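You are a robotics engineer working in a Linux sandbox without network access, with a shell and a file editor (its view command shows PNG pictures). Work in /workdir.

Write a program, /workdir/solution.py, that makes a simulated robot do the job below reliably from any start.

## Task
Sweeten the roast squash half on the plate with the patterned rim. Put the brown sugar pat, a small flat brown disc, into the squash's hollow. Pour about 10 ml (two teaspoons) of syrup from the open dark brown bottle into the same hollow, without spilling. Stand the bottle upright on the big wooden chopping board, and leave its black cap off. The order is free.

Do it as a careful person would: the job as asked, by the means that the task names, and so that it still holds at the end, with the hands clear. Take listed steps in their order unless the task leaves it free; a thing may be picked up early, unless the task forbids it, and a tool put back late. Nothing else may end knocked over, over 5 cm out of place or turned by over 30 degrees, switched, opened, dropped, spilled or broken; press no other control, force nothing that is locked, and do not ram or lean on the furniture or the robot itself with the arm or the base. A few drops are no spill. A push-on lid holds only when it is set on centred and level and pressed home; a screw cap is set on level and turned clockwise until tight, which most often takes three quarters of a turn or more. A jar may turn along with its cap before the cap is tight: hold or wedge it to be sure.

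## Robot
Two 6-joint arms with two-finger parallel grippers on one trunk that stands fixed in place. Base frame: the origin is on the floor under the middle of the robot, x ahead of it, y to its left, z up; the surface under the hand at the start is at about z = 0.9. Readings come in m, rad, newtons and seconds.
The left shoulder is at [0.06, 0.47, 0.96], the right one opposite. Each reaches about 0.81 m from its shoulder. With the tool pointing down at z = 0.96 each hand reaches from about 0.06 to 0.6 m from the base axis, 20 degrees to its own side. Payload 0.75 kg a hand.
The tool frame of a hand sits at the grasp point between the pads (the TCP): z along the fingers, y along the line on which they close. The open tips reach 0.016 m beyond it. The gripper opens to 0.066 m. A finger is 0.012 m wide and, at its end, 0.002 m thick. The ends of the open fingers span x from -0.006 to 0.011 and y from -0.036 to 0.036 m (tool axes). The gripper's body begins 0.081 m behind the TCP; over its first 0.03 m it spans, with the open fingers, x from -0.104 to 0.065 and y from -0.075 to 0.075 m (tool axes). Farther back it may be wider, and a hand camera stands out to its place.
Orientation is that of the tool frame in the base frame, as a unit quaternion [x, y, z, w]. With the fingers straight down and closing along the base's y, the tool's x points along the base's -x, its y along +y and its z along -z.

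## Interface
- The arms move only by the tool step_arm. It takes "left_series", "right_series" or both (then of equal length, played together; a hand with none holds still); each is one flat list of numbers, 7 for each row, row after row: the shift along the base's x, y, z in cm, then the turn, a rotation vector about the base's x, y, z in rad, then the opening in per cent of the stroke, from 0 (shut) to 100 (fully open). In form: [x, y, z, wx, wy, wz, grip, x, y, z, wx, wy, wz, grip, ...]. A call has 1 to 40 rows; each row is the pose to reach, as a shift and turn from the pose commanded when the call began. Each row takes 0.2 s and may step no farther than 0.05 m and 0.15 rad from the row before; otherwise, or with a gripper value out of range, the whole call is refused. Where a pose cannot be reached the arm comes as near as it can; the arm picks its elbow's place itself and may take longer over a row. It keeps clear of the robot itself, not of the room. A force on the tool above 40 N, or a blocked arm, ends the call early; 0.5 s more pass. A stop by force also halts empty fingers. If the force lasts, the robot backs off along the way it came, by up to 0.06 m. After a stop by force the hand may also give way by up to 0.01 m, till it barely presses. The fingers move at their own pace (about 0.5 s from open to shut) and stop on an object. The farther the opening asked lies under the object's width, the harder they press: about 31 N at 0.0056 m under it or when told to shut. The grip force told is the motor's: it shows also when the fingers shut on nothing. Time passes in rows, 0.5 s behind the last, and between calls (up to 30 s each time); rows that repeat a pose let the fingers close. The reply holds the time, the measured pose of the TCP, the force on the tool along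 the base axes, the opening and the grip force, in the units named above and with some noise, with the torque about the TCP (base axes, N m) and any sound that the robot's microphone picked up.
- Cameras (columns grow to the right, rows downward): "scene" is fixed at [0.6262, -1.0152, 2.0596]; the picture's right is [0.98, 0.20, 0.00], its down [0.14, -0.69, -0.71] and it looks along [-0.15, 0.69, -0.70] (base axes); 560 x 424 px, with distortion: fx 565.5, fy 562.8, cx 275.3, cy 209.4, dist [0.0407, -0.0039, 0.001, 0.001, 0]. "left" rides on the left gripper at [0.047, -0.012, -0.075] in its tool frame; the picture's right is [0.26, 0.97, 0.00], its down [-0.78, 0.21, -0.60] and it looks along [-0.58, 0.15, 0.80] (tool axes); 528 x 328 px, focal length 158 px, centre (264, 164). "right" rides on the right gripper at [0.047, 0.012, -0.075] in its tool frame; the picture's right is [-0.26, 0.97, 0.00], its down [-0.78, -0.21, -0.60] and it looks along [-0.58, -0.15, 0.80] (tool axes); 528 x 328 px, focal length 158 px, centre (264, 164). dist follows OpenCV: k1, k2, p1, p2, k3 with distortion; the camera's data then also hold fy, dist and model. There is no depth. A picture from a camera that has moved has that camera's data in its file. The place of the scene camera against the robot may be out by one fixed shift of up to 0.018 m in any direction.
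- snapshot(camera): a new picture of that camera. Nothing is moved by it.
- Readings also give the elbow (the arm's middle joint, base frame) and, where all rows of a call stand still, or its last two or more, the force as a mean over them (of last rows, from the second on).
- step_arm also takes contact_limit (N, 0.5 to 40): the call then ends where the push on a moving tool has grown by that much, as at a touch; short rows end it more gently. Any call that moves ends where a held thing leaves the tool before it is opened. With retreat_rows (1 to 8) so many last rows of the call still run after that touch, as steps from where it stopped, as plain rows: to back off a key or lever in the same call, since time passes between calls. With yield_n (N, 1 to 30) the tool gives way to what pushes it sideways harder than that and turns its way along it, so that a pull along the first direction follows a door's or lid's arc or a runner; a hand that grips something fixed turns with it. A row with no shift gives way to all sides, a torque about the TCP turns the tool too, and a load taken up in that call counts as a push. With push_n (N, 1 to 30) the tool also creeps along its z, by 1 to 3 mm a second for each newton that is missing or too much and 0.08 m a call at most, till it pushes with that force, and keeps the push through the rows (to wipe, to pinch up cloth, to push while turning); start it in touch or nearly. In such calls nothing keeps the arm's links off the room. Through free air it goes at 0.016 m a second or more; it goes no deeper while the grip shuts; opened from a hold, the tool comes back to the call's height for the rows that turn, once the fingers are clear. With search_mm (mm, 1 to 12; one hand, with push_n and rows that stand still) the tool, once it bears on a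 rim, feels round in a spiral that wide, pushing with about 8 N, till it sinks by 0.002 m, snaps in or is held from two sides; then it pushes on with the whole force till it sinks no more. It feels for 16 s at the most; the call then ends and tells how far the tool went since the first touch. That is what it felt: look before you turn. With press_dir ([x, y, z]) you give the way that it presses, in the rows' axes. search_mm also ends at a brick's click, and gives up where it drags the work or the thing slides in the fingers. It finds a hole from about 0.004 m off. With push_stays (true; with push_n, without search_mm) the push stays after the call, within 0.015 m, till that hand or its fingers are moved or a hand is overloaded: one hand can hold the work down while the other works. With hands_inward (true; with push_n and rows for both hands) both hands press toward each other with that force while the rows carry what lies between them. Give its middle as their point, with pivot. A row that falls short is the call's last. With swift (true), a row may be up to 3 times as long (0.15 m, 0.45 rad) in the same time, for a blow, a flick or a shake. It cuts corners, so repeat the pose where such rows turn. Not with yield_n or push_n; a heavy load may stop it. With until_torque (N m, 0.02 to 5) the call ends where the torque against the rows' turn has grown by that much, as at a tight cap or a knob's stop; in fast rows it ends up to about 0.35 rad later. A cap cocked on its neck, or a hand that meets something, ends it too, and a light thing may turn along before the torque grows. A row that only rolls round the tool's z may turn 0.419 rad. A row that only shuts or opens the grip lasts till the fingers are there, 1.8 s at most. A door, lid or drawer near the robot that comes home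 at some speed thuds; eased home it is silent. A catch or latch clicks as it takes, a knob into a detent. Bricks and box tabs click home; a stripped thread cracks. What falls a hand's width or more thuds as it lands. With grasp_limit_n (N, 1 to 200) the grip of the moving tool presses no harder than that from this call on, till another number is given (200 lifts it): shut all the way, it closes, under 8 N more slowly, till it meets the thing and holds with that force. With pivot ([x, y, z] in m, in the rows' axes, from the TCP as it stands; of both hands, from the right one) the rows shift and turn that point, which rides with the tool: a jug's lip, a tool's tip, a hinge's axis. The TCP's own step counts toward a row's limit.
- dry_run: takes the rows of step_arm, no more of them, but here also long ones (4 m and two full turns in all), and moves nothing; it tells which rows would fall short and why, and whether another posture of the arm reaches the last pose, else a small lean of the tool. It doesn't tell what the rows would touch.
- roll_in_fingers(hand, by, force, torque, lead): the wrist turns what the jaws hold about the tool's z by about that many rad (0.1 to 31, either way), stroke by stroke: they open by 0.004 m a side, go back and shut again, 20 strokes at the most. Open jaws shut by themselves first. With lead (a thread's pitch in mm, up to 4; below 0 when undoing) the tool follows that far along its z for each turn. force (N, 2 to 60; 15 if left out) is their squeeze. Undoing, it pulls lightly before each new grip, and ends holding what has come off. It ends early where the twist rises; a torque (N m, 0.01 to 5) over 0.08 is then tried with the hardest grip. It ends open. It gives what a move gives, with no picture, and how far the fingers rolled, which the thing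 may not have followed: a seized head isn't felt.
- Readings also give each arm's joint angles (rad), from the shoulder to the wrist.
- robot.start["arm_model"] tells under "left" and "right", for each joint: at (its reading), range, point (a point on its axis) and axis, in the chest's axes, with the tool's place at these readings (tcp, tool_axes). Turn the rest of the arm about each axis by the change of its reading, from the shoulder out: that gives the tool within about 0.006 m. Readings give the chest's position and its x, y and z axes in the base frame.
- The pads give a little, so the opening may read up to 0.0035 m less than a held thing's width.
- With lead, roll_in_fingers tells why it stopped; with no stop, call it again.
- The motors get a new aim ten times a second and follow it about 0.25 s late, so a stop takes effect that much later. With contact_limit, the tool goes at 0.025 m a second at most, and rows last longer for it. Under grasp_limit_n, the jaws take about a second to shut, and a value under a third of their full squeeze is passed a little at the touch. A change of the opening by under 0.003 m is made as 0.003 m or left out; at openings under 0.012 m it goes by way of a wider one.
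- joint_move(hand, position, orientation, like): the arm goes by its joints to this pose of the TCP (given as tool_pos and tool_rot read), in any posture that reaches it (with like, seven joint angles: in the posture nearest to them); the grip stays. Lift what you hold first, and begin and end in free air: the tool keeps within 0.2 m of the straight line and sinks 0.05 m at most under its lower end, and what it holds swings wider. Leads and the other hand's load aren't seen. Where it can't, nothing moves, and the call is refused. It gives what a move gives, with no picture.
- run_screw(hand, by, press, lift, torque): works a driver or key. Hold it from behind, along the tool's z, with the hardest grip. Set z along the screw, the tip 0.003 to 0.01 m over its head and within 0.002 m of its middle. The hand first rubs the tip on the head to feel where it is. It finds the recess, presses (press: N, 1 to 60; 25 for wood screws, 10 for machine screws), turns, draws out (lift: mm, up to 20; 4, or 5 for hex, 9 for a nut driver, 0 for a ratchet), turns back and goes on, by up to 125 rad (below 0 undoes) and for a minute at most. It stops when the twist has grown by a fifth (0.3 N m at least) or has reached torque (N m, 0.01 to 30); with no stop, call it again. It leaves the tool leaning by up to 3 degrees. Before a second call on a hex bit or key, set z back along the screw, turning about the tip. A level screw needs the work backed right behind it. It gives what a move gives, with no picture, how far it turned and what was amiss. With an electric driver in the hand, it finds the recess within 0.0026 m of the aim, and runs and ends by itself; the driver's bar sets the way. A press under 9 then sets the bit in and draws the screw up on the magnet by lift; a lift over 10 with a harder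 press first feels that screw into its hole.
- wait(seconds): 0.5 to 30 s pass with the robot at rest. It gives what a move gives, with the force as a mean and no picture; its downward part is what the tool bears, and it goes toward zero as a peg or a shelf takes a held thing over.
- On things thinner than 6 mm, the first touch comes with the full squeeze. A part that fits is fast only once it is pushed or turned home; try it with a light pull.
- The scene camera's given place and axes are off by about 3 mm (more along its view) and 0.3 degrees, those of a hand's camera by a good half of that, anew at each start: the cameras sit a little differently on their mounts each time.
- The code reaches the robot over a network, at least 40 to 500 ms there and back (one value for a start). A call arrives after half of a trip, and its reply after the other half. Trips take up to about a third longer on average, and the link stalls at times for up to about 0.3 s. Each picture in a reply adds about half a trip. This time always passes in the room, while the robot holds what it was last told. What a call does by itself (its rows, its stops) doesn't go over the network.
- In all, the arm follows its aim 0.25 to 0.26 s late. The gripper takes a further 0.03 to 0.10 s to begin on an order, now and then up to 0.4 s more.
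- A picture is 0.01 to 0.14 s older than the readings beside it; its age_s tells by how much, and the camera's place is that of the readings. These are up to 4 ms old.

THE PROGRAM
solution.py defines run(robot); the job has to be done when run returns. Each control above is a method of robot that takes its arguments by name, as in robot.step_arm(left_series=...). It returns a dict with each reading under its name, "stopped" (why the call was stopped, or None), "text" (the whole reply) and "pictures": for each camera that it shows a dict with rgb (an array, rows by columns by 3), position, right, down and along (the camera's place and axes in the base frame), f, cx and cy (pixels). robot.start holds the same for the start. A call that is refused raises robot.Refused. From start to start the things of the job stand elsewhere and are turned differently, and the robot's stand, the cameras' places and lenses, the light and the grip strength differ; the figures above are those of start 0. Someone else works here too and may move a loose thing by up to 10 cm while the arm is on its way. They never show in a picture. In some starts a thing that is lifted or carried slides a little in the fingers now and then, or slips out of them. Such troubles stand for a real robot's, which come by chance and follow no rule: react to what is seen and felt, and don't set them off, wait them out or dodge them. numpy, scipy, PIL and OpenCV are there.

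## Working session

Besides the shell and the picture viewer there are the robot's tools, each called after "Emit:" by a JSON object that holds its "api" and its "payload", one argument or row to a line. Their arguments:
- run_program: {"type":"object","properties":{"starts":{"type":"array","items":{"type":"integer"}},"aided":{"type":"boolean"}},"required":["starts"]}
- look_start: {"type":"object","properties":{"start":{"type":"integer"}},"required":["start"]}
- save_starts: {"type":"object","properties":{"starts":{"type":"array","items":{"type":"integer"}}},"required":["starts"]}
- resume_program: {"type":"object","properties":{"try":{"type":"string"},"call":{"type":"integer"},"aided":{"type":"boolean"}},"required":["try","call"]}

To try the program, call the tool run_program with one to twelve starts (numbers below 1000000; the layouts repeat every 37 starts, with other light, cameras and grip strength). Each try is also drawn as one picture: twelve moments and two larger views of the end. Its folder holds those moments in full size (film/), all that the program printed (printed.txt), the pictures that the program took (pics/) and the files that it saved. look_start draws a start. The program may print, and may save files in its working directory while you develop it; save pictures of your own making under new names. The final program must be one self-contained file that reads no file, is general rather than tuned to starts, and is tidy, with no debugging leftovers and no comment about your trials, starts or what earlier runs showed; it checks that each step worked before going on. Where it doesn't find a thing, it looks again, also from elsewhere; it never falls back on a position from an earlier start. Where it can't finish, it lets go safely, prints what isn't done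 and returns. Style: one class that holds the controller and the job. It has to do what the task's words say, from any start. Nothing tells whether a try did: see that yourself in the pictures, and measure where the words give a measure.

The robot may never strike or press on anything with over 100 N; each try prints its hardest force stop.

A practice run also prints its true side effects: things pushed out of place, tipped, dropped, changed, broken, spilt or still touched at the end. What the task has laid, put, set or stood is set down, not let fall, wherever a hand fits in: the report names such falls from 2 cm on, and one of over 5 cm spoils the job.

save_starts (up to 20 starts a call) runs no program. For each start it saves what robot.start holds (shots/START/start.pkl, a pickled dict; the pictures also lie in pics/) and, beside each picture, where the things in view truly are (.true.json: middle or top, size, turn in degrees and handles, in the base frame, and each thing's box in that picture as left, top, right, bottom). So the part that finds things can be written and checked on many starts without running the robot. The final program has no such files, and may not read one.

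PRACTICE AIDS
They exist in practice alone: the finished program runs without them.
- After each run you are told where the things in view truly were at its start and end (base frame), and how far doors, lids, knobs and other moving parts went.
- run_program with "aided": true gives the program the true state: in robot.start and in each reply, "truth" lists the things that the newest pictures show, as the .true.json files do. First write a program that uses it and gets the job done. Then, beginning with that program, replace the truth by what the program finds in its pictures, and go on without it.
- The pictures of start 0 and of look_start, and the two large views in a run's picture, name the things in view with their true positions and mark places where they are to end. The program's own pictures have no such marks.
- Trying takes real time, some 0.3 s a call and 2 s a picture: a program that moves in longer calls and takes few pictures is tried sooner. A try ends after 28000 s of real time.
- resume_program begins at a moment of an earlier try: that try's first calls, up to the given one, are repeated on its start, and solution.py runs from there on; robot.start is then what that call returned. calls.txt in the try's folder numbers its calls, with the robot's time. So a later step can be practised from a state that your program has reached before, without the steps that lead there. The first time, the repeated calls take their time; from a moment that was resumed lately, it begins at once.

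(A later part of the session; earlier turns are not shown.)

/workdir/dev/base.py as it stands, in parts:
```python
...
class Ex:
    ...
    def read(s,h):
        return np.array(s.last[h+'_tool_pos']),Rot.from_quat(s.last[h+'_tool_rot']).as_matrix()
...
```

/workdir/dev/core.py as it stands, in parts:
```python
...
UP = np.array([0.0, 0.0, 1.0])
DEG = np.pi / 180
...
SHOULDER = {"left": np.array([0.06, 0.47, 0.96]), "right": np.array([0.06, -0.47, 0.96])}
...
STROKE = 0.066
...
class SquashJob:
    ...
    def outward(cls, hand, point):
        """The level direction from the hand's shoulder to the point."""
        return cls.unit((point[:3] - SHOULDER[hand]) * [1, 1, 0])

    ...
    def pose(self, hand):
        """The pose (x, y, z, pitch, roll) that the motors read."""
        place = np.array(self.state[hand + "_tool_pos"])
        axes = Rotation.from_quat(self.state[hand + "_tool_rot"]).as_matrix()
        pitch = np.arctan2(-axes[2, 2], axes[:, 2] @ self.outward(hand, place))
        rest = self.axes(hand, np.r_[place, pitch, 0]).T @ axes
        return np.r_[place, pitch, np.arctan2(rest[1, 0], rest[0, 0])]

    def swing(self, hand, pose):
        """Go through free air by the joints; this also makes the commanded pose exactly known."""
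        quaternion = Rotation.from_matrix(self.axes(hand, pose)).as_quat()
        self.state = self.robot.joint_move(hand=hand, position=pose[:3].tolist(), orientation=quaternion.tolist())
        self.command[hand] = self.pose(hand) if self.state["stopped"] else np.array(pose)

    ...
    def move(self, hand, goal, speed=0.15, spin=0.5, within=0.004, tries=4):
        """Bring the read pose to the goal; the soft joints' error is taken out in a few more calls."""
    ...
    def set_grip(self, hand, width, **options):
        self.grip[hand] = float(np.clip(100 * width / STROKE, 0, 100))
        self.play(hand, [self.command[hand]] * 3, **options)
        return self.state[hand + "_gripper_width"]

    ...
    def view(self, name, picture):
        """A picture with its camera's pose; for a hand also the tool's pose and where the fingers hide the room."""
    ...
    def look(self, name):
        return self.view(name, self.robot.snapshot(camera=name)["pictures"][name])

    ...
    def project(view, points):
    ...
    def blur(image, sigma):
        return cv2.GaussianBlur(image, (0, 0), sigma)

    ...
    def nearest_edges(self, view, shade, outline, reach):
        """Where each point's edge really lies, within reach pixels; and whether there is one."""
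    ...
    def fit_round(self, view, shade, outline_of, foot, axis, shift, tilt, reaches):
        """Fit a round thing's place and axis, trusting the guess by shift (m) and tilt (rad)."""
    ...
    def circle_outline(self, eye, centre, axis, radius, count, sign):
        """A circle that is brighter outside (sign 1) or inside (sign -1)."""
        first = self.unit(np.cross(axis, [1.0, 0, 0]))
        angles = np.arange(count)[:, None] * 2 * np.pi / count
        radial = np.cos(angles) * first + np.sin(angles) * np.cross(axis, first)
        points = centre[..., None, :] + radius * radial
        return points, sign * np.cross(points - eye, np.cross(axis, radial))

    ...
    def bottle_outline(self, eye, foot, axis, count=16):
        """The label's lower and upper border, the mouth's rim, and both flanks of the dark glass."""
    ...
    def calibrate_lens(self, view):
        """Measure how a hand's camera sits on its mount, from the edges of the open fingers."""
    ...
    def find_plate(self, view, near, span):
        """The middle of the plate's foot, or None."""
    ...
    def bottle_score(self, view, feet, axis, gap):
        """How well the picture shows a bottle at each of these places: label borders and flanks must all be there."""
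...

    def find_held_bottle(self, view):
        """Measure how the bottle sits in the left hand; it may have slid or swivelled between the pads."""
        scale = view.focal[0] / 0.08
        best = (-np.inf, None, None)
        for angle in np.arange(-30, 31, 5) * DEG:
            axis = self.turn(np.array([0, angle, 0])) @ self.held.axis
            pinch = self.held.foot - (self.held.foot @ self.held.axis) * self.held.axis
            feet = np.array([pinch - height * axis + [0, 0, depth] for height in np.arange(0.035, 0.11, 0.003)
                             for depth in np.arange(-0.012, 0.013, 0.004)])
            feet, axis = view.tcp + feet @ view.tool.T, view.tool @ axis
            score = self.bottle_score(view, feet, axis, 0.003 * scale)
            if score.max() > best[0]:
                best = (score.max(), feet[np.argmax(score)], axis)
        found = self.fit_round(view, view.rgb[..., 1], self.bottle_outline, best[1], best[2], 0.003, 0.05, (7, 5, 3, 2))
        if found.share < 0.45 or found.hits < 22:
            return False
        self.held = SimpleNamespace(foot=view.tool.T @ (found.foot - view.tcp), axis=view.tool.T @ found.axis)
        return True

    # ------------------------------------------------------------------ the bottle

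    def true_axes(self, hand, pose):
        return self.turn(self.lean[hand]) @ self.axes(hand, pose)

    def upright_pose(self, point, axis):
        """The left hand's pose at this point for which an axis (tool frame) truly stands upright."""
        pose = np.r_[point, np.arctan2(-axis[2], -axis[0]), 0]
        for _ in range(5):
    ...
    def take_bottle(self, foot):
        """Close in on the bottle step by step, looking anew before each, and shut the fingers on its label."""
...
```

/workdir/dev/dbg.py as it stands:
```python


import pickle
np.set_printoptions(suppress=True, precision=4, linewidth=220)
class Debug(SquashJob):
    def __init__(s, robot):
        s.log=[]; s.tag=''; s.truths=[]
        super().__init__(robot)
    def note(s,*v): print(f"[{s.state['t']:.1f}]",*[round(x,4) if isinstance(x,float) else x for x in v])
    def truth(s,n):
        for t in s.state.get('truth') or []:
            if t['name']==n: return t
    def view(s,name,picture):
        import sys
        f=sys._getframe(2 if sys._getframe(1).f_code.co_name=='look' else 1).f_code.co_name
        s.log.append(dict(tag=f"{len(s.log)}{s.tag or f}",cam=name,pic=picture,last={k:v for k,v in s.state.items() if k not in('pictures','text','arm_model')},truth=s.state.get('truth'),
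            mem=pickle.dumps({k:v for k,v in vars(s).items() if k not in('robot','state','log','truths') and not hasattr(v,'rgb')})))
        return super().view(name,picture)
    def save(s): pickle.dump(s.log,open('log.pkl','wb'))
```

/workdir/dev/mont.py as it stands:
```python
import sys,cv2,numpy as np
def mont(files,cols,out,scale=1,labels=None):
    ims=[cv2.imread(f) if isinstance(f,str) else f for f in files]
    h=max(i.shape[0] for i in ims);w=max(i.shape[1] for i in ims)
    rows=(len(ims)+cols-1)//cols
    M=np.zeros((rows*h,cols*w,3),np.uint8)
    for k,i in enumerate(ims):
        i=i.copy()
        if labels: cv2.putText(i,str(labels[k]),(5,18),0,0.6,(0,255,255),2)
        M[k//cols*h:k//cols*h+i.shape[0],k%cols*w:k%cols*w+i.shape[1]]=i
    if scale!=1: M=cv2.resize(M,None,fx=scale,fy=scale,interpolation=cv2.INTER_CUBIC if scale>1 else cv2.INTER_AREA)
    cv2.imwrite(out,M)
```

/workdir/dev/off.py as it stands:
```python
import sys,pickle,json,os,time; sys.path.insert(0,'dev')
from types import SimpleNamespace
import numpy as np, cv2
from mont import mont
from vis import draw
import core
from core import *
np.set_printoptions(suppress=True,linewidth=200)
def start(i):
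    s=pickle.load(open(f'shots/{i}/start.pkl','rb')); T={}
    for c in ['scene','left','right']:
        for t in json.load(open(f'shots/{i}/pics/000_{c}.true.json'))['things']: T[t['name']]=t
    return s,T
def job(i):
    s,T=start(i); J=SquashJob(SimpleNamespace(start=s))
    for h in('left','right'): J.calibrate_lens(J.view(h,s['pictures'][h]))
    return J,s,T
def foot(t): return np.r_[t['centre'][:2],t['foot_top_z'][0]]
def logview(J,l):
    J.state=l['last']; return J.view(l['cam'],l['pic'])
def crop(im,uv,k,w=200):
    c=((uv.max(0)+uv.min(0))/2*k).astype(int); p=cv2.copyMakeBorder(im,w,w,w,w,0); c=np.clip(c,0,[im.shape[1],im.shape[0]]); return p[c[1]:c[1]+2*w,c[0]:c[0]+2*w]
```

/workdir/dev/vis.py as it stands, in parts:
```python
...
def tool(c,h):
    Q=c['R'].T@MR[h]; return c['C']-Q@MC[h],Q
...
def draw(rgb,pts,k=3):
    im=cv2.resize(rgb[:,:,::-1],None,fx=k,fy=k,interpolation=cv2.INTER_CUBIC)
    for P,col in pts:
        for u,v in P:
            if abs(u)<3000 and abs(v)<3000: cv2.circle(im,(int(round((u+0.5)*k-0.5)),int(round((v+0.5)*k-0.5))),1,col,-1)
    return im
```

View /workdir/dev/m0.png

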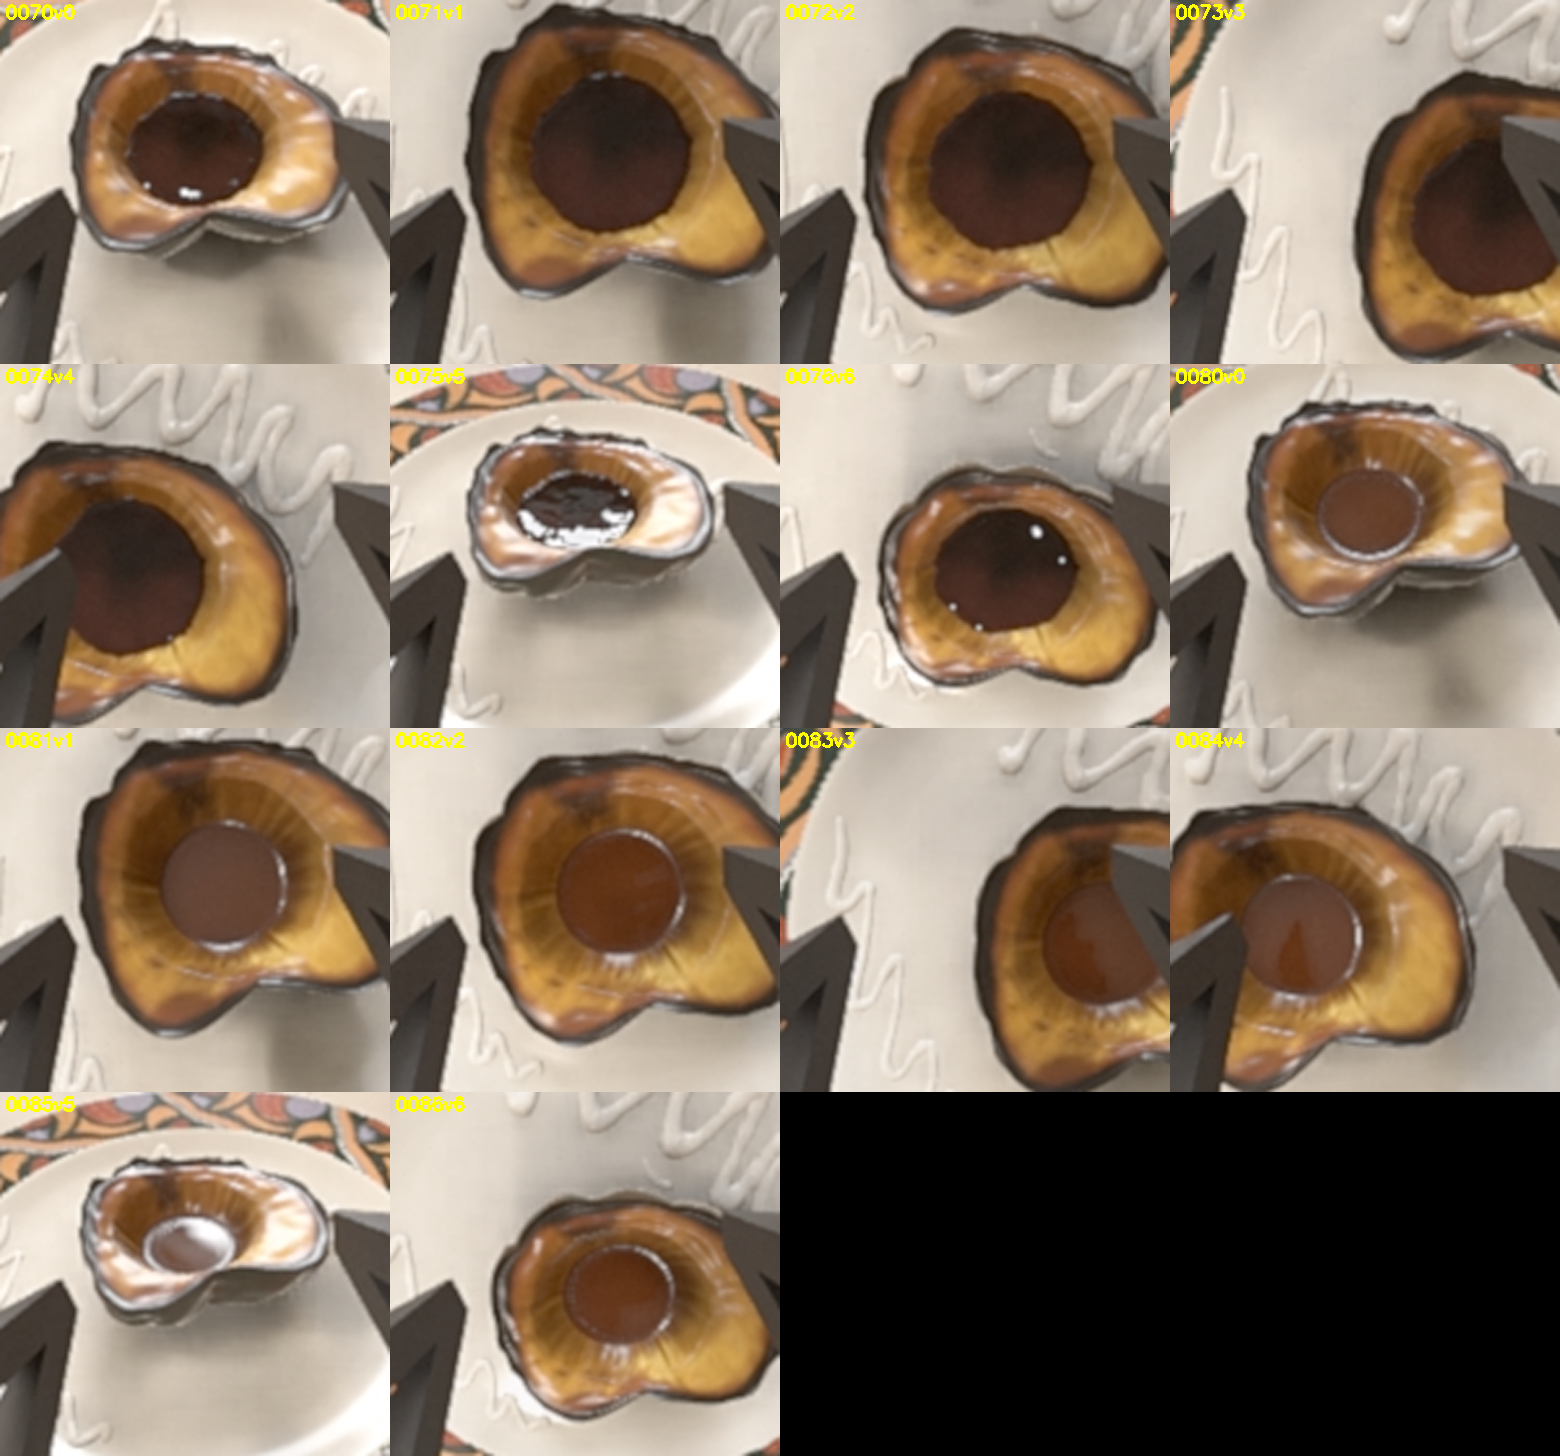

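```bash
cd /workdir; ls runs/008_start0/film; cat runs/008_start0/calls.txt | tail -22; cat > dev/pool2.py <<'EOF'
from off import *
from scipy.optimize import least_squares
J,s,T=job(0)
def views(run,ids):
    L=pickle.load(open(f'runs/{run}_start0/log.pkl','rb')); V=[]
    for i in ids:
        J.lean['right']=np.zeros(3)
        v=logview(J,L[i]); p=J.find_plate(v,np.array([0.41,-0.1,0.9]),0.03)
        if p is None: print('no plate',i); continue
        v.eye=v.eye-p; v.tcp=v.tcp-p; V.append(v); print(run,i,(p*1e3).round(1),np.degrees(J.lean['right']).round(2),(v.eye*1e3).round(0))
    return V
ims=[]
for run,x0 in(('007',[0,0,0.026,0.028]),('008',[0.002,0,0.02,0.0225])):
    V=views(run,[0,1,2,3,4,5,6]); x=np.array(x0,float)
    for reach in(5,3,2,2):
        E=[]
        for v in V:
            c=J.blur(v.rgb,0.5); F=(c[...,1]-c[...,2])*3
            o=J.circle_outline(v.eye,x[:3],UP,x[3],60,1); E.append(J.nearest_edges(v,F,o,reach))
        def res(x):
            return np.concatenate([((J.project(v,J.circle_outline(v.eye,x[:3],UP,x[3],60,1)[0])-e[0])*e[1]).sum(1)*e[3] for v,e in zip(V,E)])
        x=least_squares(res,x,loss='cauchy',f_scale=0.7,x_scale=0.001).x
    print(run,(x*1e3).round(2),np.std(res(x)))
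    for v,e in zip(V,E):
        uv=J.project(v,J.circle_outline(v.eye,x[:3],UP,x[3],60,1)[0])
        ims.append(crop(draw((255*(v.rgb/255)**0.7).astype(np.uint8),[(uv,(0,255,0)),(e[0][e[3]],(0,0,255))],4),uv,4,190))
mont(ims,4,'dev/m0.png')
EOF
python3 dev/pool2.py
```

```text
00_0s.png
01_6s.png
02_11s.png
03_23s.png
04_30s.png
05_35s.png
06_40s.png
07_47s.png
08_55s.png
09_66s.png
10_72s.png
11_72s.png
41 43.4 s step_arm
42 44.2 s step_arm
43 44.3 s snapshot
44 47.2 s step_arm
45 54.5 s step_arm
46 55.3 s step_arm
47 55.4 s snapshot
48 57.3 s step_arm
49 57.4 s snapshot
50 59.0 s step_arm
51 59.1 s snapshot
52 60.7 s step_arm
53 61.5 s step_arm
54 61.6 s snapshot
55 63.4 s step_arm
56 63.5 s snapshot
57 66.4 s step_arm
58 67.2 s step_arm
59 67.3 s snapshot
60 71.1 s step_arm
61 71.9 s step_arm
62 72.0 s snapshot
007 0 [405.2 -92.8 901. ] [1.77 1.41 0.  ] [-63. -74. 165.]
007 1 [407.5 -96.7 899.2] [1.55 1.93 0.  ] [-20. -17. 169.]
007 2 [408.9 -99.3 899.4] [1.32 2.18 0.  ] [ 17.  27. 165.]
007 3 [408.7 -97.2 899.2] [1.28 2.13 0.  ] [-23.  32. 168.]
007 4 [407.  -98.6 899.5] [1.53 2.3  0.  ] [ 27. -15. 169.]
007 5 [402.  -91.  901.8] [1.65 1.16 0.  ] [ -92. -108.  153.]
007 6 [410.  -99.7 899.4] [1.29 2.   0.  ] [ 45.  59. 167.]
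007 [ 0.48  0.24 29.19 26.97] 0.6267676470025495
008 0 [405.3 -93.  901.2] [1.79 1.37 0.  ] [-64. -74. 165.]
008 1 [407.8 -96.4 899.5] [1.56 1.97 0.  ] [-19. -16. 168.]
008 2 [408.6 -99.3 899.2] [1.39 2.2  0.  ] [ 17.  26. 165.]
008 3 [409.  -97.1 899.1] [1.32 2.11 0.  ] [-24.  32. 168.]
008 4 [407.  -98.3 899.7] [1.55 2.33 0.  ] [ 27. -16. 168.]
008 5 [402.1 -91.  901.7] [1.6  1.17 0.  ] [ -92. -108.  153.]
008 6 [409.9 -99.7 899.4] [1.27 2.   0.  ] [ 44.  59. 167.]
008 [ 2.03 -1.1  24.53 23.17] 0.8959741613865422
```

View /workdir/dev/m0.png

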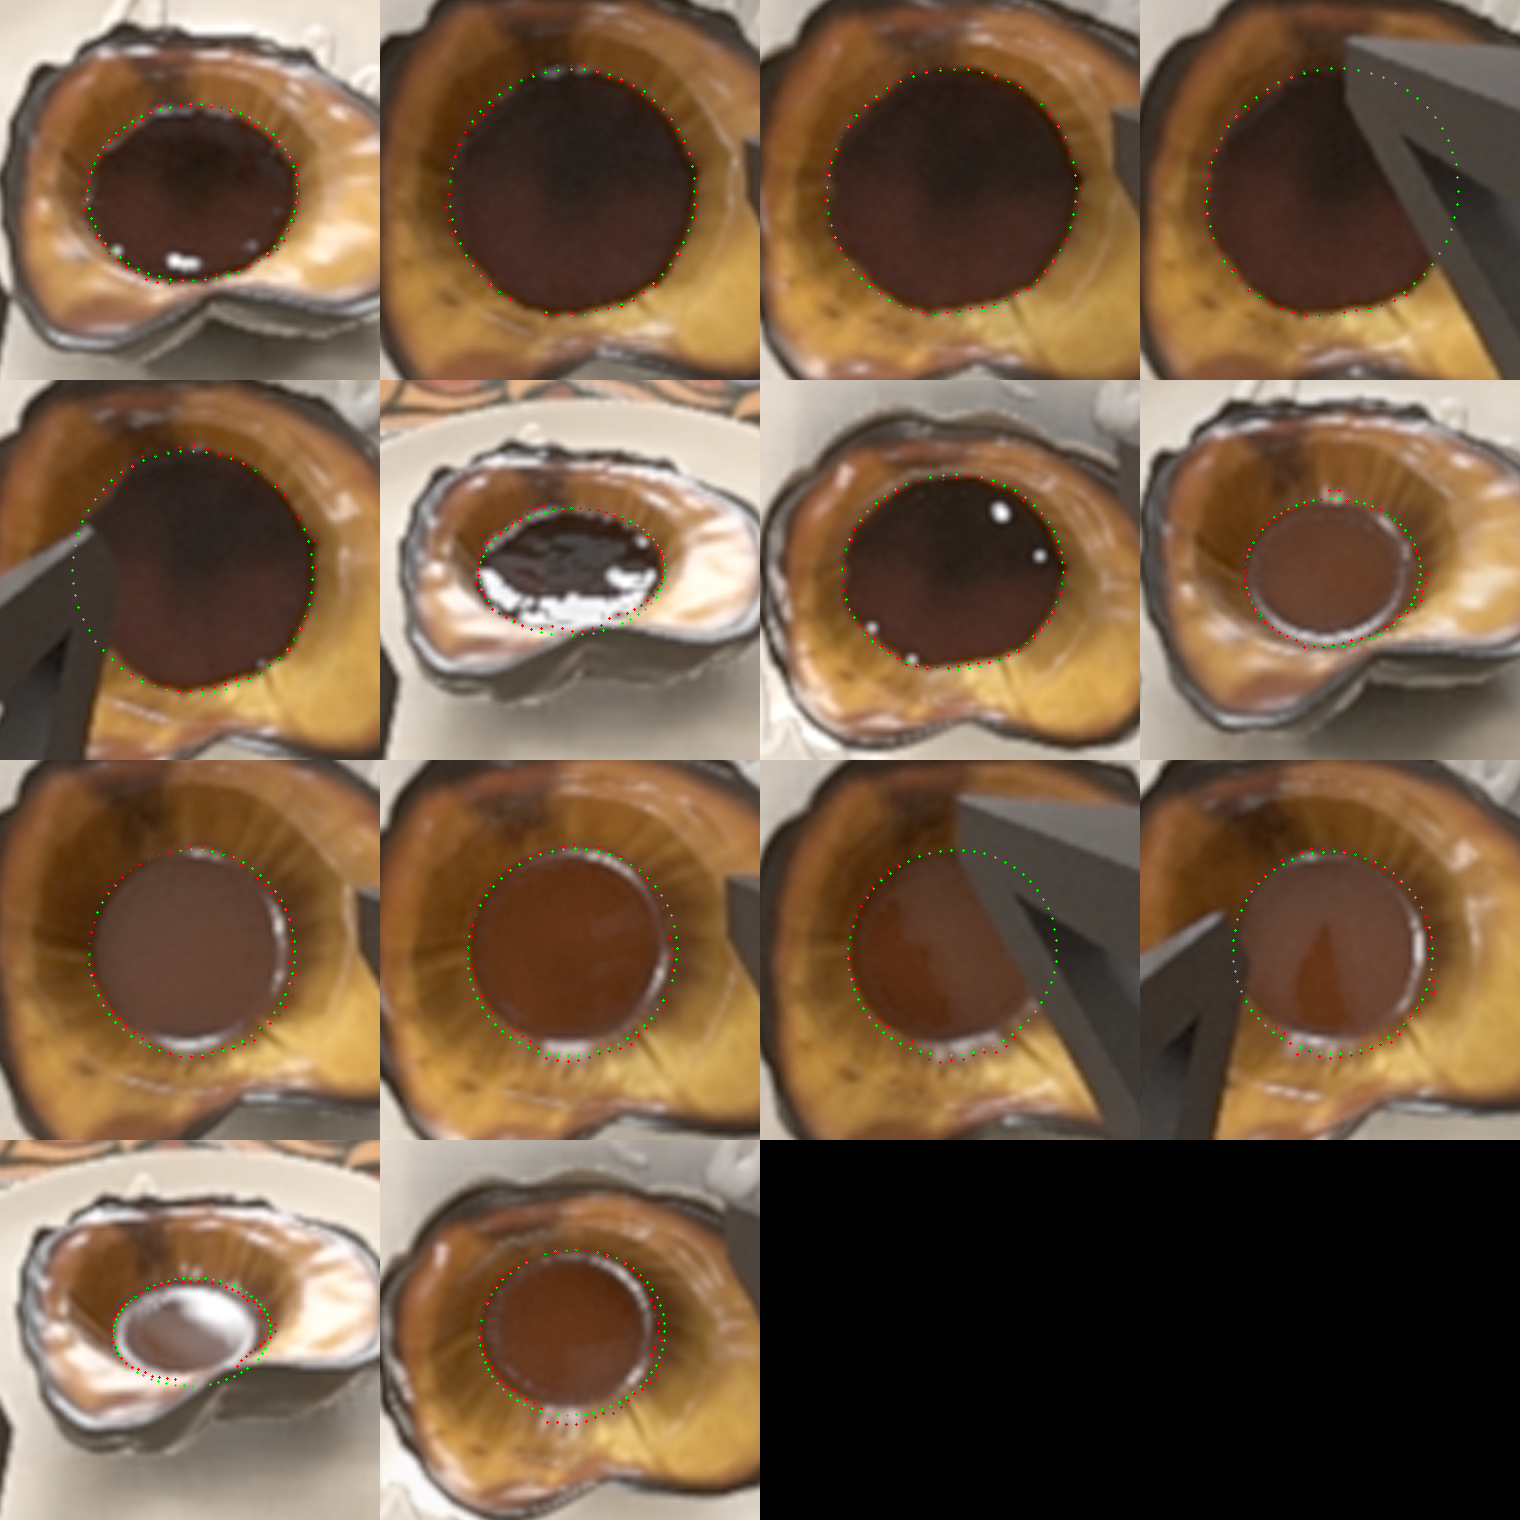

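View /workdir/runs/008_start0/film.png

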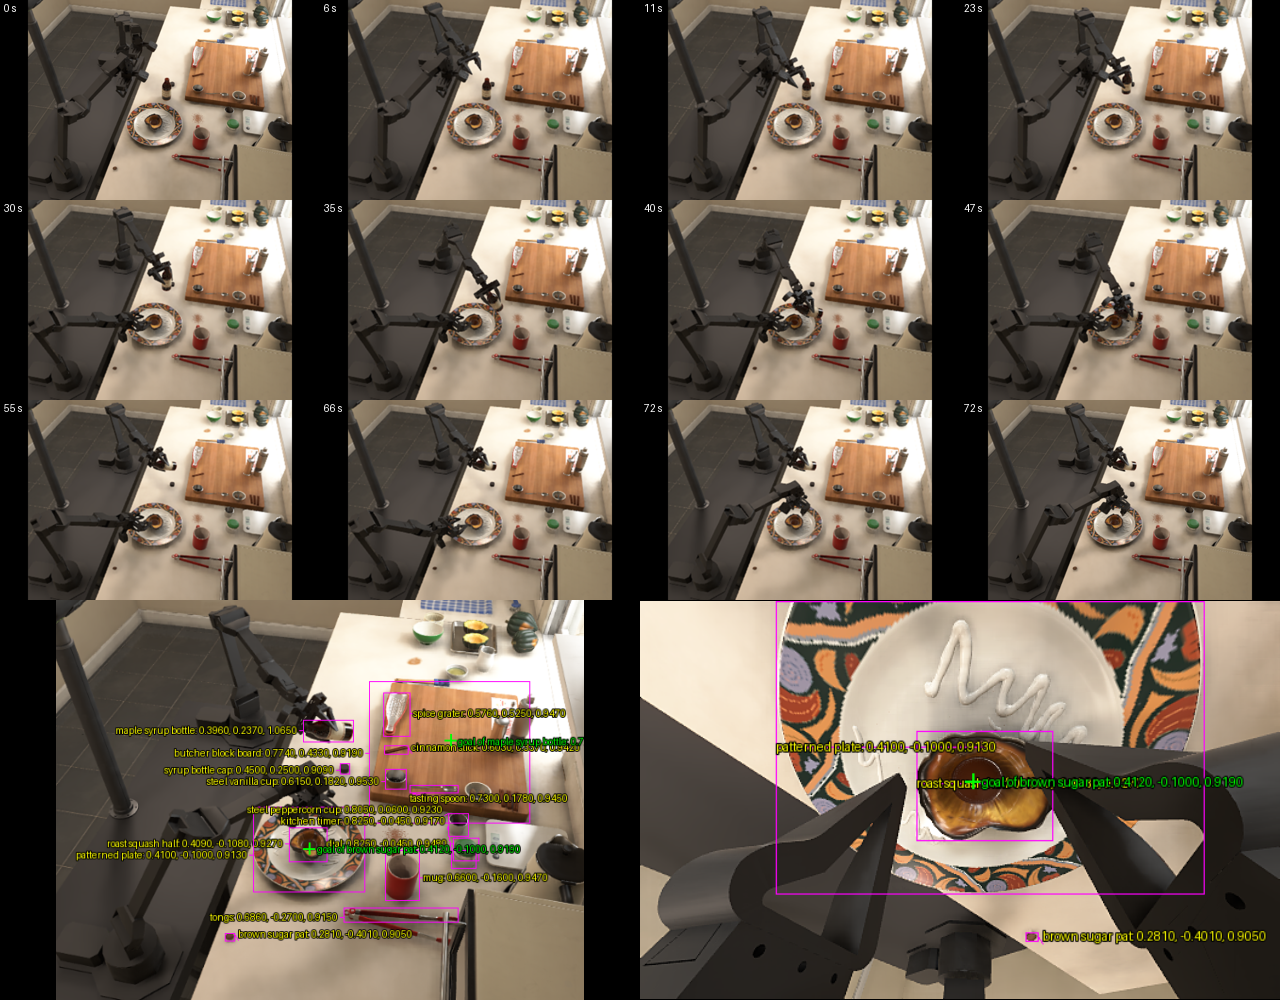

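```bash
cd /workdir; cat > dev/held1.py <<'EOF'
from off import *
L=pickle.load(open('runs/007_start0/log.pkl','rb')); print([t for t in L[-1]['truth'] if 'maple' in t['name']])
ims=[]
for run in('005','006'):
    J,s,T=job(0)
    L=pickle.load(open(f'runs/{run}_start0/log.pkl','rb'))
    for i,l in enumerate(L):
        if l['cam']!='left' or i<6: continue
        m=pickle.loads(l['mem']); 
        if 'held' not in m: continue
        J.held=m['held']; J.lean=m['lean']; v=logview(J,l)
        ft,ax=v.tcp+v.tool@J.held.foot,v.tool@J.held.axis
        uv0=J.project(v,J.bottle_outline(v.eye,ft,ax)[0])
        f=J.fit_round(v,v.rgb[...,1],J.bottle_outline,ft,ax,0.003,0.05,(7,5,3,2))
        uv=J.project(v,J.bottle_outline(v.eye,f.foot,f.axis)[0]); e=J.nearest_edges(v,v.rgb[...,1],J.bottle_outline(v.eye,f.foot,f.axis),2)
        print(run,i,l['tag'],f.share,f.hits,(v.tool.T@(f.foot-v.tcp)*1e3).round(1),(v.tool.T@f.axis).round(3),J.find_held_bottle(v))
        ims.append(draw((255*(v.rgb/255)**0.7*(0.6+0.4*v.clear[...,None])).astype(np.uint8),[(uv0,(255,0,0)),(uv,(0,255,0)),(e[0][e[3]],(0,0,255))],1.6))
mont(ims[:6],2,'dev/m0.png')
EOF
python3 dev/held1.py
```

```text
[{'name': 'maple syrup bottle', 'centre': [0.396, 0.237, 1.117], 'size': [0.056, 0.056, 0.15], 'yaw': -64.0, 'tilt': 90, 'foot_top_z': [1.088, 1.146]}]
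005 7 7run 0.5657894736842105 43 [62.6  0.3 17.8] [-0.938 -0.001 -0.347] False
005 8 8run 0.6133333333333333 46 [62.4  0.1 19.2] [-0.928  0.001 -0.373] True
005 12 12l50 0.7236842105263158 55 [62.4  0.1 19.3] [-0.927  0.005 -0.374] True
005 16 16l60 0.7236842105263158 55 [62.3  0.3 19.3] [-0.927  0.003 -0.375] True
005 20 20l70 0.6266666666666667 47 [62.7  0.  18.7] [-0.931  0.011 -0.363] False
005 27 27l80 0.64 48 [62.8  0.4 18.5] [-0.932 -0.004 -0.362] True
005 34 34l90 0.7466666666666667 56 [63.3  0.3 18. ] [-0.925 -0.003 -0.379] True
006 7 7run 0.5526315789473685 42 [63.   0.4 17.4] [-0.939 -0.004 -0.345] False
006 8 8run 0.64 48 [62.8  0.2 18.5] [-0.93  -0.002 -0.366] False
```

View /workdir/dev/m0.png

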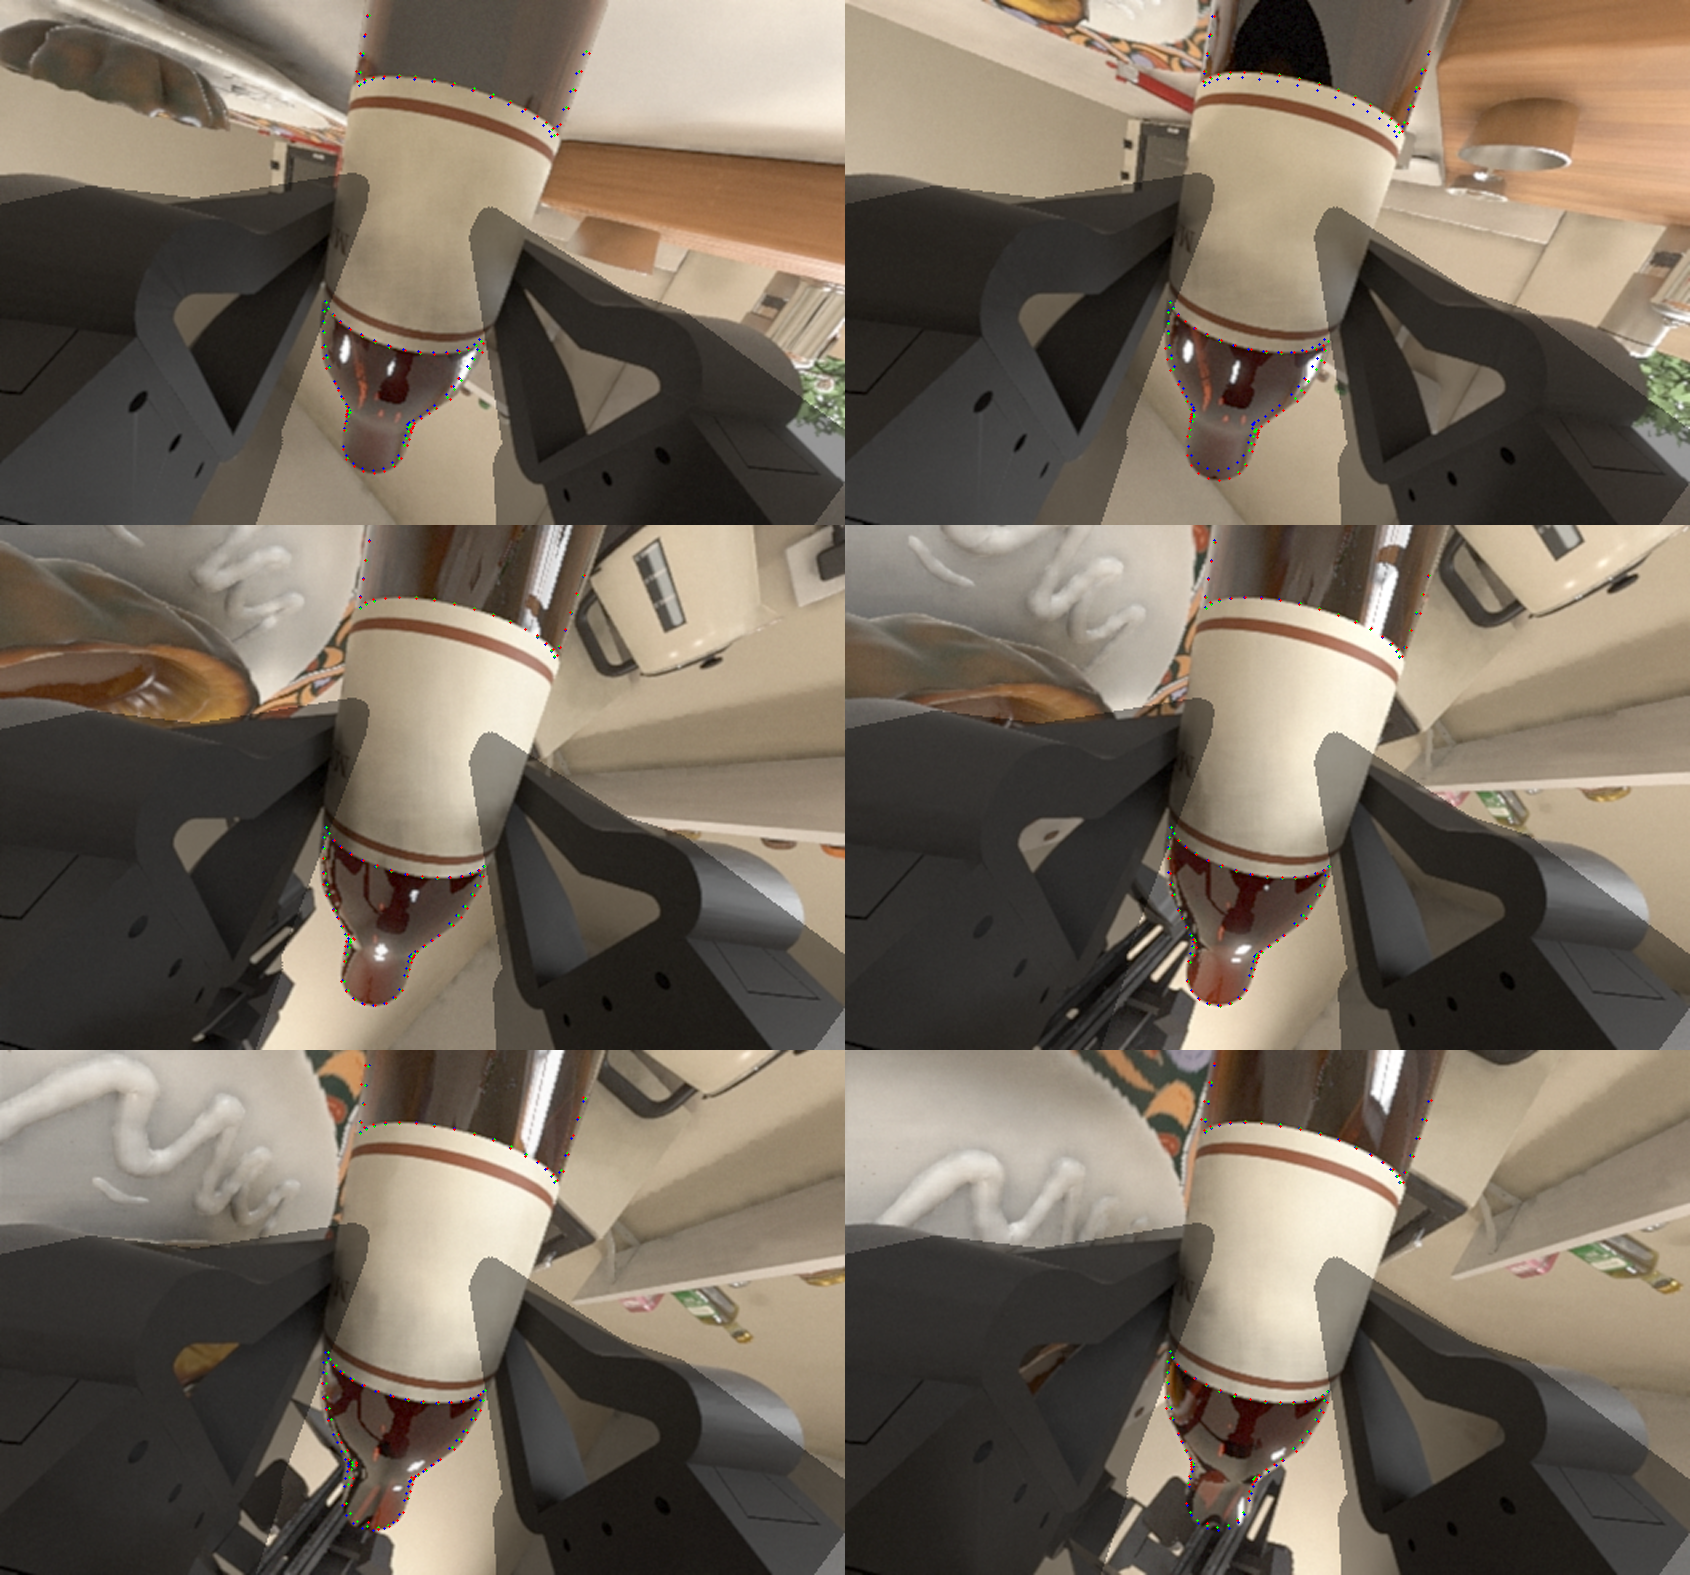

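```bash
cd /workdir; python3 - <<'EOF'
s=open('dev/core.py').read()
i=s.index("    def find_held_bottle"); j=s.index("    # ------------------------------------------------------------------ the bottle")
s=s[:i]+'''    def find_held_bottle(self, view):
        """Measure how the bottle sits in the left hand; it may have slid or swivelled between the pads."""
        scale = view.focal[0] / 0.08
        guesses = [(np.inf, view.tcp + view.tool @ self.held.foot, view.tool @ self.held.axis)]
        for angle in np.arange(-20, 61, 5) * DEG:
            axis, aside = view.tool @ [-np.cos(angle), 0, -np.sin(angle)], view.tool @ [-np.sin(angle), 0, np.cos(angle)]
            feet = np.array([view.tcp - height * axis + depth * aside for height in np.arange(0.02, 0.11, 0.002)
                             for depth in np.arange(-0.016, 0.013, 0.004)])
            score = self.bottle_score(view, feet, axis, 0.007 * scale) + self.bottle_score(view, feet, axis, 0.0015 * scale)
            guesses.append((score.max(), feet[np.argmax(score)], axis))
        guesses.sort(key=lambda guess: -guess[0])
        found = max((self.fit_round(view, view.rgb[..., 1], self.bottle_outline, foot, axis, 0.003, 0.05, (7, 5, 3, 2))
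                     for _, foot, axis in guesses[:4]), key=lambda fit: fit.hits)
        self.note("held", found.share, found.hits, view.tool.T @ (found.foot - view.tcp), view.tool.T @ found.axis)
        if found.share < 0.4 or found.hits < 25:
            return False
        self.held = SimpleNamespace(foot=view.tool.T @ (found.foot - view.tcp), axis=view.tool.T @ found.axis)
        return True

'''+s[j:]
open('dev/core.py','w').write(s)
EOF
cat > dev/held2.py <<'EOF'
from off import *
for run in('005','006'):
    J,s,T=job(0); J.note=lambda *a: print('   ',*[np.round(x,4) if not isinstance(x,str) else x for x in a])
    L=pickle.load(open(f'runs/{run}_start0/log.pkl','rb'))
    for i,l in enumerate(L):
        if l['cam']!='left' or i<6: continue
        m=pickle.loads(l['mem']); 
        if 'held' not in m: continue
        J.held=m['held']; J.held.foot=J.held.foot+[0.03,0,0]; J.lean=m['lean']; v=logview(J,l); t=time.time(); print(J.find_held_bottle(v),time.time()-t)
EOF
python3 dev/held2.py
cat > dev/exp3.py <<'EOF'
def run(robot):
    global GRASP_HEIGHT
    e=Debug(robot)
    b=np.array(e.truth('maple syrup bottle')['centre']); b[2]=0.9
    try:
        for h in SHOULDER: e.calibrate_lens(e.view(h,robot.start['pictures'][h]))
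        e.swing('right',np.r_[0.25,-0.4,1.15,60*DEG,0])
        e.swing('left',np.r_[0.27,0.33,1.15,45*DEG,0])
        for GRASP_HEIGHT in (0.052,0.065):
            note=e.note; e.note=lambda *a:None
            print('take',GRASP_HEIGHT,e.take_bottle(b),e.state['left_gripper_width'],e.state['left_grasp_force'])
            P0=e.pose('left')
            e.move('left',P0+[0,0,0.08,0,0],0.08,tries=0); P=e.pose('left')
            for d in(0,15,30,45,60,70,0):
                e.move('left',P+[0,0,0,d*DEG,0],0.08,0.3,tries=0)
                o=[]
                for w in(0,10):
                    if w: e.state=robot.wait(seconds=w)
                    ok=e.find_held_bottle(e.look('left')); o+=[ok,round(np.degrees(np.arctan2(-e.held.axis[2],-e.held.axis[0])),1),round(-1e3*e.held.foot@e.held.axis,1),e.truth('maple syrup bottle')['tilt']]
                print(d,o,e.state['left_gripper_width'],e.state['left_grasp_force'])
            Q=e.upright_pose(P[:3],e.held.axis); e.move('left',Q)
            Q[2]=0.9-(e.true_axes('left',Q)@e.held.foot)[2]-0.001; e.move('left',Q,0.03,tries=2)
            e.set_grip('left',STROKE); e.move('left',Q+np.r_[-0.1*e.outward('left',Q)+0.03*UP,0,0],0.05,tries=0)
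            e.look('left'); print(e.truth('maple syrup bottle'))
    finally: e.save()
EOF
cat dev/core.py dev/dbg.py dev/exp3.py > solution.py
```

```text
    held 0.4 32 [0.0492 0.0036 0.0383] [-0.8611 -0.0243 -0.5078]
True 0.8350467681884766
    held 0.3896 30 [0.0611 0.0006 0.0156] [-0.9669 -0.0179 -0.2545]
False 0.8450641632080078
    held 0.375 30 [ 0.0551 -0.0016  0.0251] [-0.9121  0.026  -0.4091]
False 0.8311560153961182
    held 0.4 32 [ 0.055  -0.0013  0.0253] [-0.9109  0.0206 -0.412 ]
True 0.8544960021972656
    held 0.4103 32 [0.0592 0.0005 0.0172] [-0.9518 -0.0044 -0.3065]
True 0.8699367046356201
    held 0.68 51 [0.0629 0.0003 0.0183] [-0.9333 -0.0033 -0.3589]
True 0.8433501720428467
    held 0.7867 59 [0.0632 0.0001 0.0183] [-0.924  -0.0011 -0.3823]
True 0.8388388156890869
    held 0.4125 33 [0.0493 0.0033 0.0381] [-0.8596 -0.0218 -0.5104]
True 0.8847320079803467
    held 0.4342 33 [0.0652 0.0032 0.0212] [-0.9539 -0.0345 -0.298 ]
True 0.8896303176879883
```

Emit:
{"api": "run_program", "payload": {
  "starts": [0,2],
  "aided": true
}}

```text
start 0: the program crashed; ended at 9 s after 6 calls; force stops 0; side effects: none; picture: runs/009_start0/film.png
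truly, at the start (base frame, m): brown sugar pat middle [0.281, -0.401, 0.905], turned -172.0 degrees; squash top [0.41, -0.1, 0.919], turned -90.0 degrees; maple syrup bottle middle [0.435, 0.129, 0.975], turned -25.0 degrees; roast squash half middle [0.406, -0.107, 0.927], turned -90.0 degrees; butcher block board middle [0.774, 0.433, 0.919], turned -90.0 degrees; patterned plate middle [0.41, -0.1, 0.913], turned -90.0 degrees; syrup bottle cap middle [0.45, 0.25, 0.909], turned -90.0 degrees; steel vanilla cup middle [0.615, 0.182, 0.953], turned -90.0 degrees; mug middle [0.66, -0.16, 0.947], turned 110.0 degrees
truly, at the end (base frame, m): brown sugar pat middle [0.281, -0.401, 0.905], turned -172.0 degrees; squash top [0.41, -0.1, 0.919], turned -90.0 degrees; maple syrup bottle middle [0.435, 0.129, 0.975], turned -25.0 degrees; roast squash half middle [0.406, -0.107, 0.927], turned -90.0 degrees; butcher block board middle [0.774, 0.433, 0.919], turned -90.0 degrees; syrup bottle cap middle [0.45, 0.25, 0.909], turned -90.0 degrees; steel vanilla cup middle [0.615, 0.182, 0.953], turned -90.0 degrees; cinnamon stick middle [0.603, 0.337, 0.942], turned -148.0 degrees; patterned plate middle [0.41, -0.1, 0.913], turned -90.0 degrees; spice grater middle [0.576, 0.525, 0.947], turned -93.0 degrees; tasting spoon middle [0.73, 0.178, 0.945], turned 3.0 degrees
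truly, parts that move: top baking cabinet drawer slides from 0 (shut) to 475 (open) mm: 0 at the start, 0 to 0 on the way, 0 at the end
Traceback (most recent call last):
  File "solution.py", line 473, in run
    print('take',GRASP_HEIGHT,e.take_bottle(b),e.state['left_gripper_width'],e.state['left_grasp_force'])
                              ~~~~~~~~~~~~~^^^
  File "solution.py", line 422, in take_bottle
    view = self.look("left")
  File "solution.py", line 158, in look
    return self.view(name, self.robot.snapshot(camera=name)["pictures"][name])
           ~~~~~~~~~^^^^^^^^^^^^^^^^^^^^^^^^^^^^^^^^^^^^^^^^^^^^^^^^^^^^^^^^^^
  File "solution.py", line 460, in view
    mem=pickle.dumps({k:v for k,v in vars(s).items() if k not in('robot','state','log','truths') and not hasattr(v,'rgb')})))
        ~~~~~~~~~~~~^^^^^^^^^^^^^^^^^^^^^^^^^^^^^^^^^^^^^^^^^^^^^^^^^^^^^^^^^^^^^^^^^^^^^^^^^^^^^^^^^^^^^^^^^^^^^^^^^^^^^^^
AttributeError: Can't get local object 'run.<locals>.<lambda>'

start 2: the program crashed; ended at 10 s after 6 calls; force stops 0; side effects: none; picture: runs/009_start2/film.png
truly, at the start (base frame, m): brown sugar pat middle [0.28, -0.336, 0.905], turned 69.0 degrees; squash top [0.41, -0.05, 0.919], turned -90.0 degrees; maple syrup bottle middle [0.484, 0.22, 0.975], turned -1.0 degrees; roast squash half middle [0.406, -0.057, 0.927], turned -90.0 degrees; butcher block board middle [0.774, 0.483, 0.919], turned -90.0 degrees; patterned plate middle [0.41, -0.05, 0.913], turned -90.0 degrees; syrup bottle cap middle [0.45, 0.3, 0.909], turned -90.0 degrees; top baking cabinet drawer middle [0.477, -0.42, 0.779], slid to 0.0 (shut 0.0, open 0.475); steel vanilla cup middle [0.615, 0.232, 0.953], turned -90.0 degrees
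truly, at the end (base frame, m): brown sugar pat middle [0.28, -0.336, 0.905], turned 69.0 degrees; squash top [0.41, -0.05, 0.919], turned -90.0 degrees; maple syrup bottle middle [0.484, 0.22, 0.975], turned -1.0 degrees; roast squash half middle [0.406, -0.057, 0.927], turned -90.0 degrees; butcher block board middle [0.774, 0.483, 0.919], turned -90.0 degrees; syrup bottle cap middle [0.45, 0.3, 0.909], turned -90.0 degrees; steel vanilla cup middle [0.615, 0.232, 0.953], turned -90.0 degrees; cinnamon stick middle [0.603, 0.387, 0.942], turned -148.0 degrees; patterned plate middle [0.41, -0.05, 0.913], turned -90.0 degrees; spice grater middle [0.576, 0.575, 0.947], turned -93.0 degrees; tasting spoon middle [0.73, 0.228, 0.945], turned 3.0 degrees
truly, parts that move: top baking cabinet drawer slides from 0 (shut) to 475 (open) mm: 0 at the start, 0 to 0 on the way, 0 at the end
Traceback (most recent call last):
  File "solution.py", line 473, in run
    print('take',GRASP_HEIGHT,e.take_bottle(b),e.state['left_gripper_width'],e.state['left_grasp_force'])
                              ~~~~~~~~~~~~~^^^
  File "solution.py", line 422, in take_bottle
    view = self.look("left")
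  File "solution.py", line 158, in look
    return self.view(name, self.robot.snapshot(camera=name)["pictures"][name])
           ~~~~~~~~~^^^^^^^^^^^^^^^^^^^^^^^^^^^^^^^^^^^^^^^^^^^^^^^^^^^^^^^^^^
  File "solution.py", line 460, in view
    mem=pickle.dumps({k:v for k,v in vars(s).items() if k not in('robot','state','log','truths') and not hasattr(v,'rgb')})))
        ~~~~~~~~~~~~^^^^^^^^^^^^^^^^^^^^^^^^^^^^^^^^^^^^^^^^^^^^^^^^^^^^^^^^^^^^^^^^^^^^^^^^^^^^^^^^^^^^^^^^^^^^^^^^^^^^^^^
AttributeError: Can't get local object 'run.<locals>.<lambda>'
```

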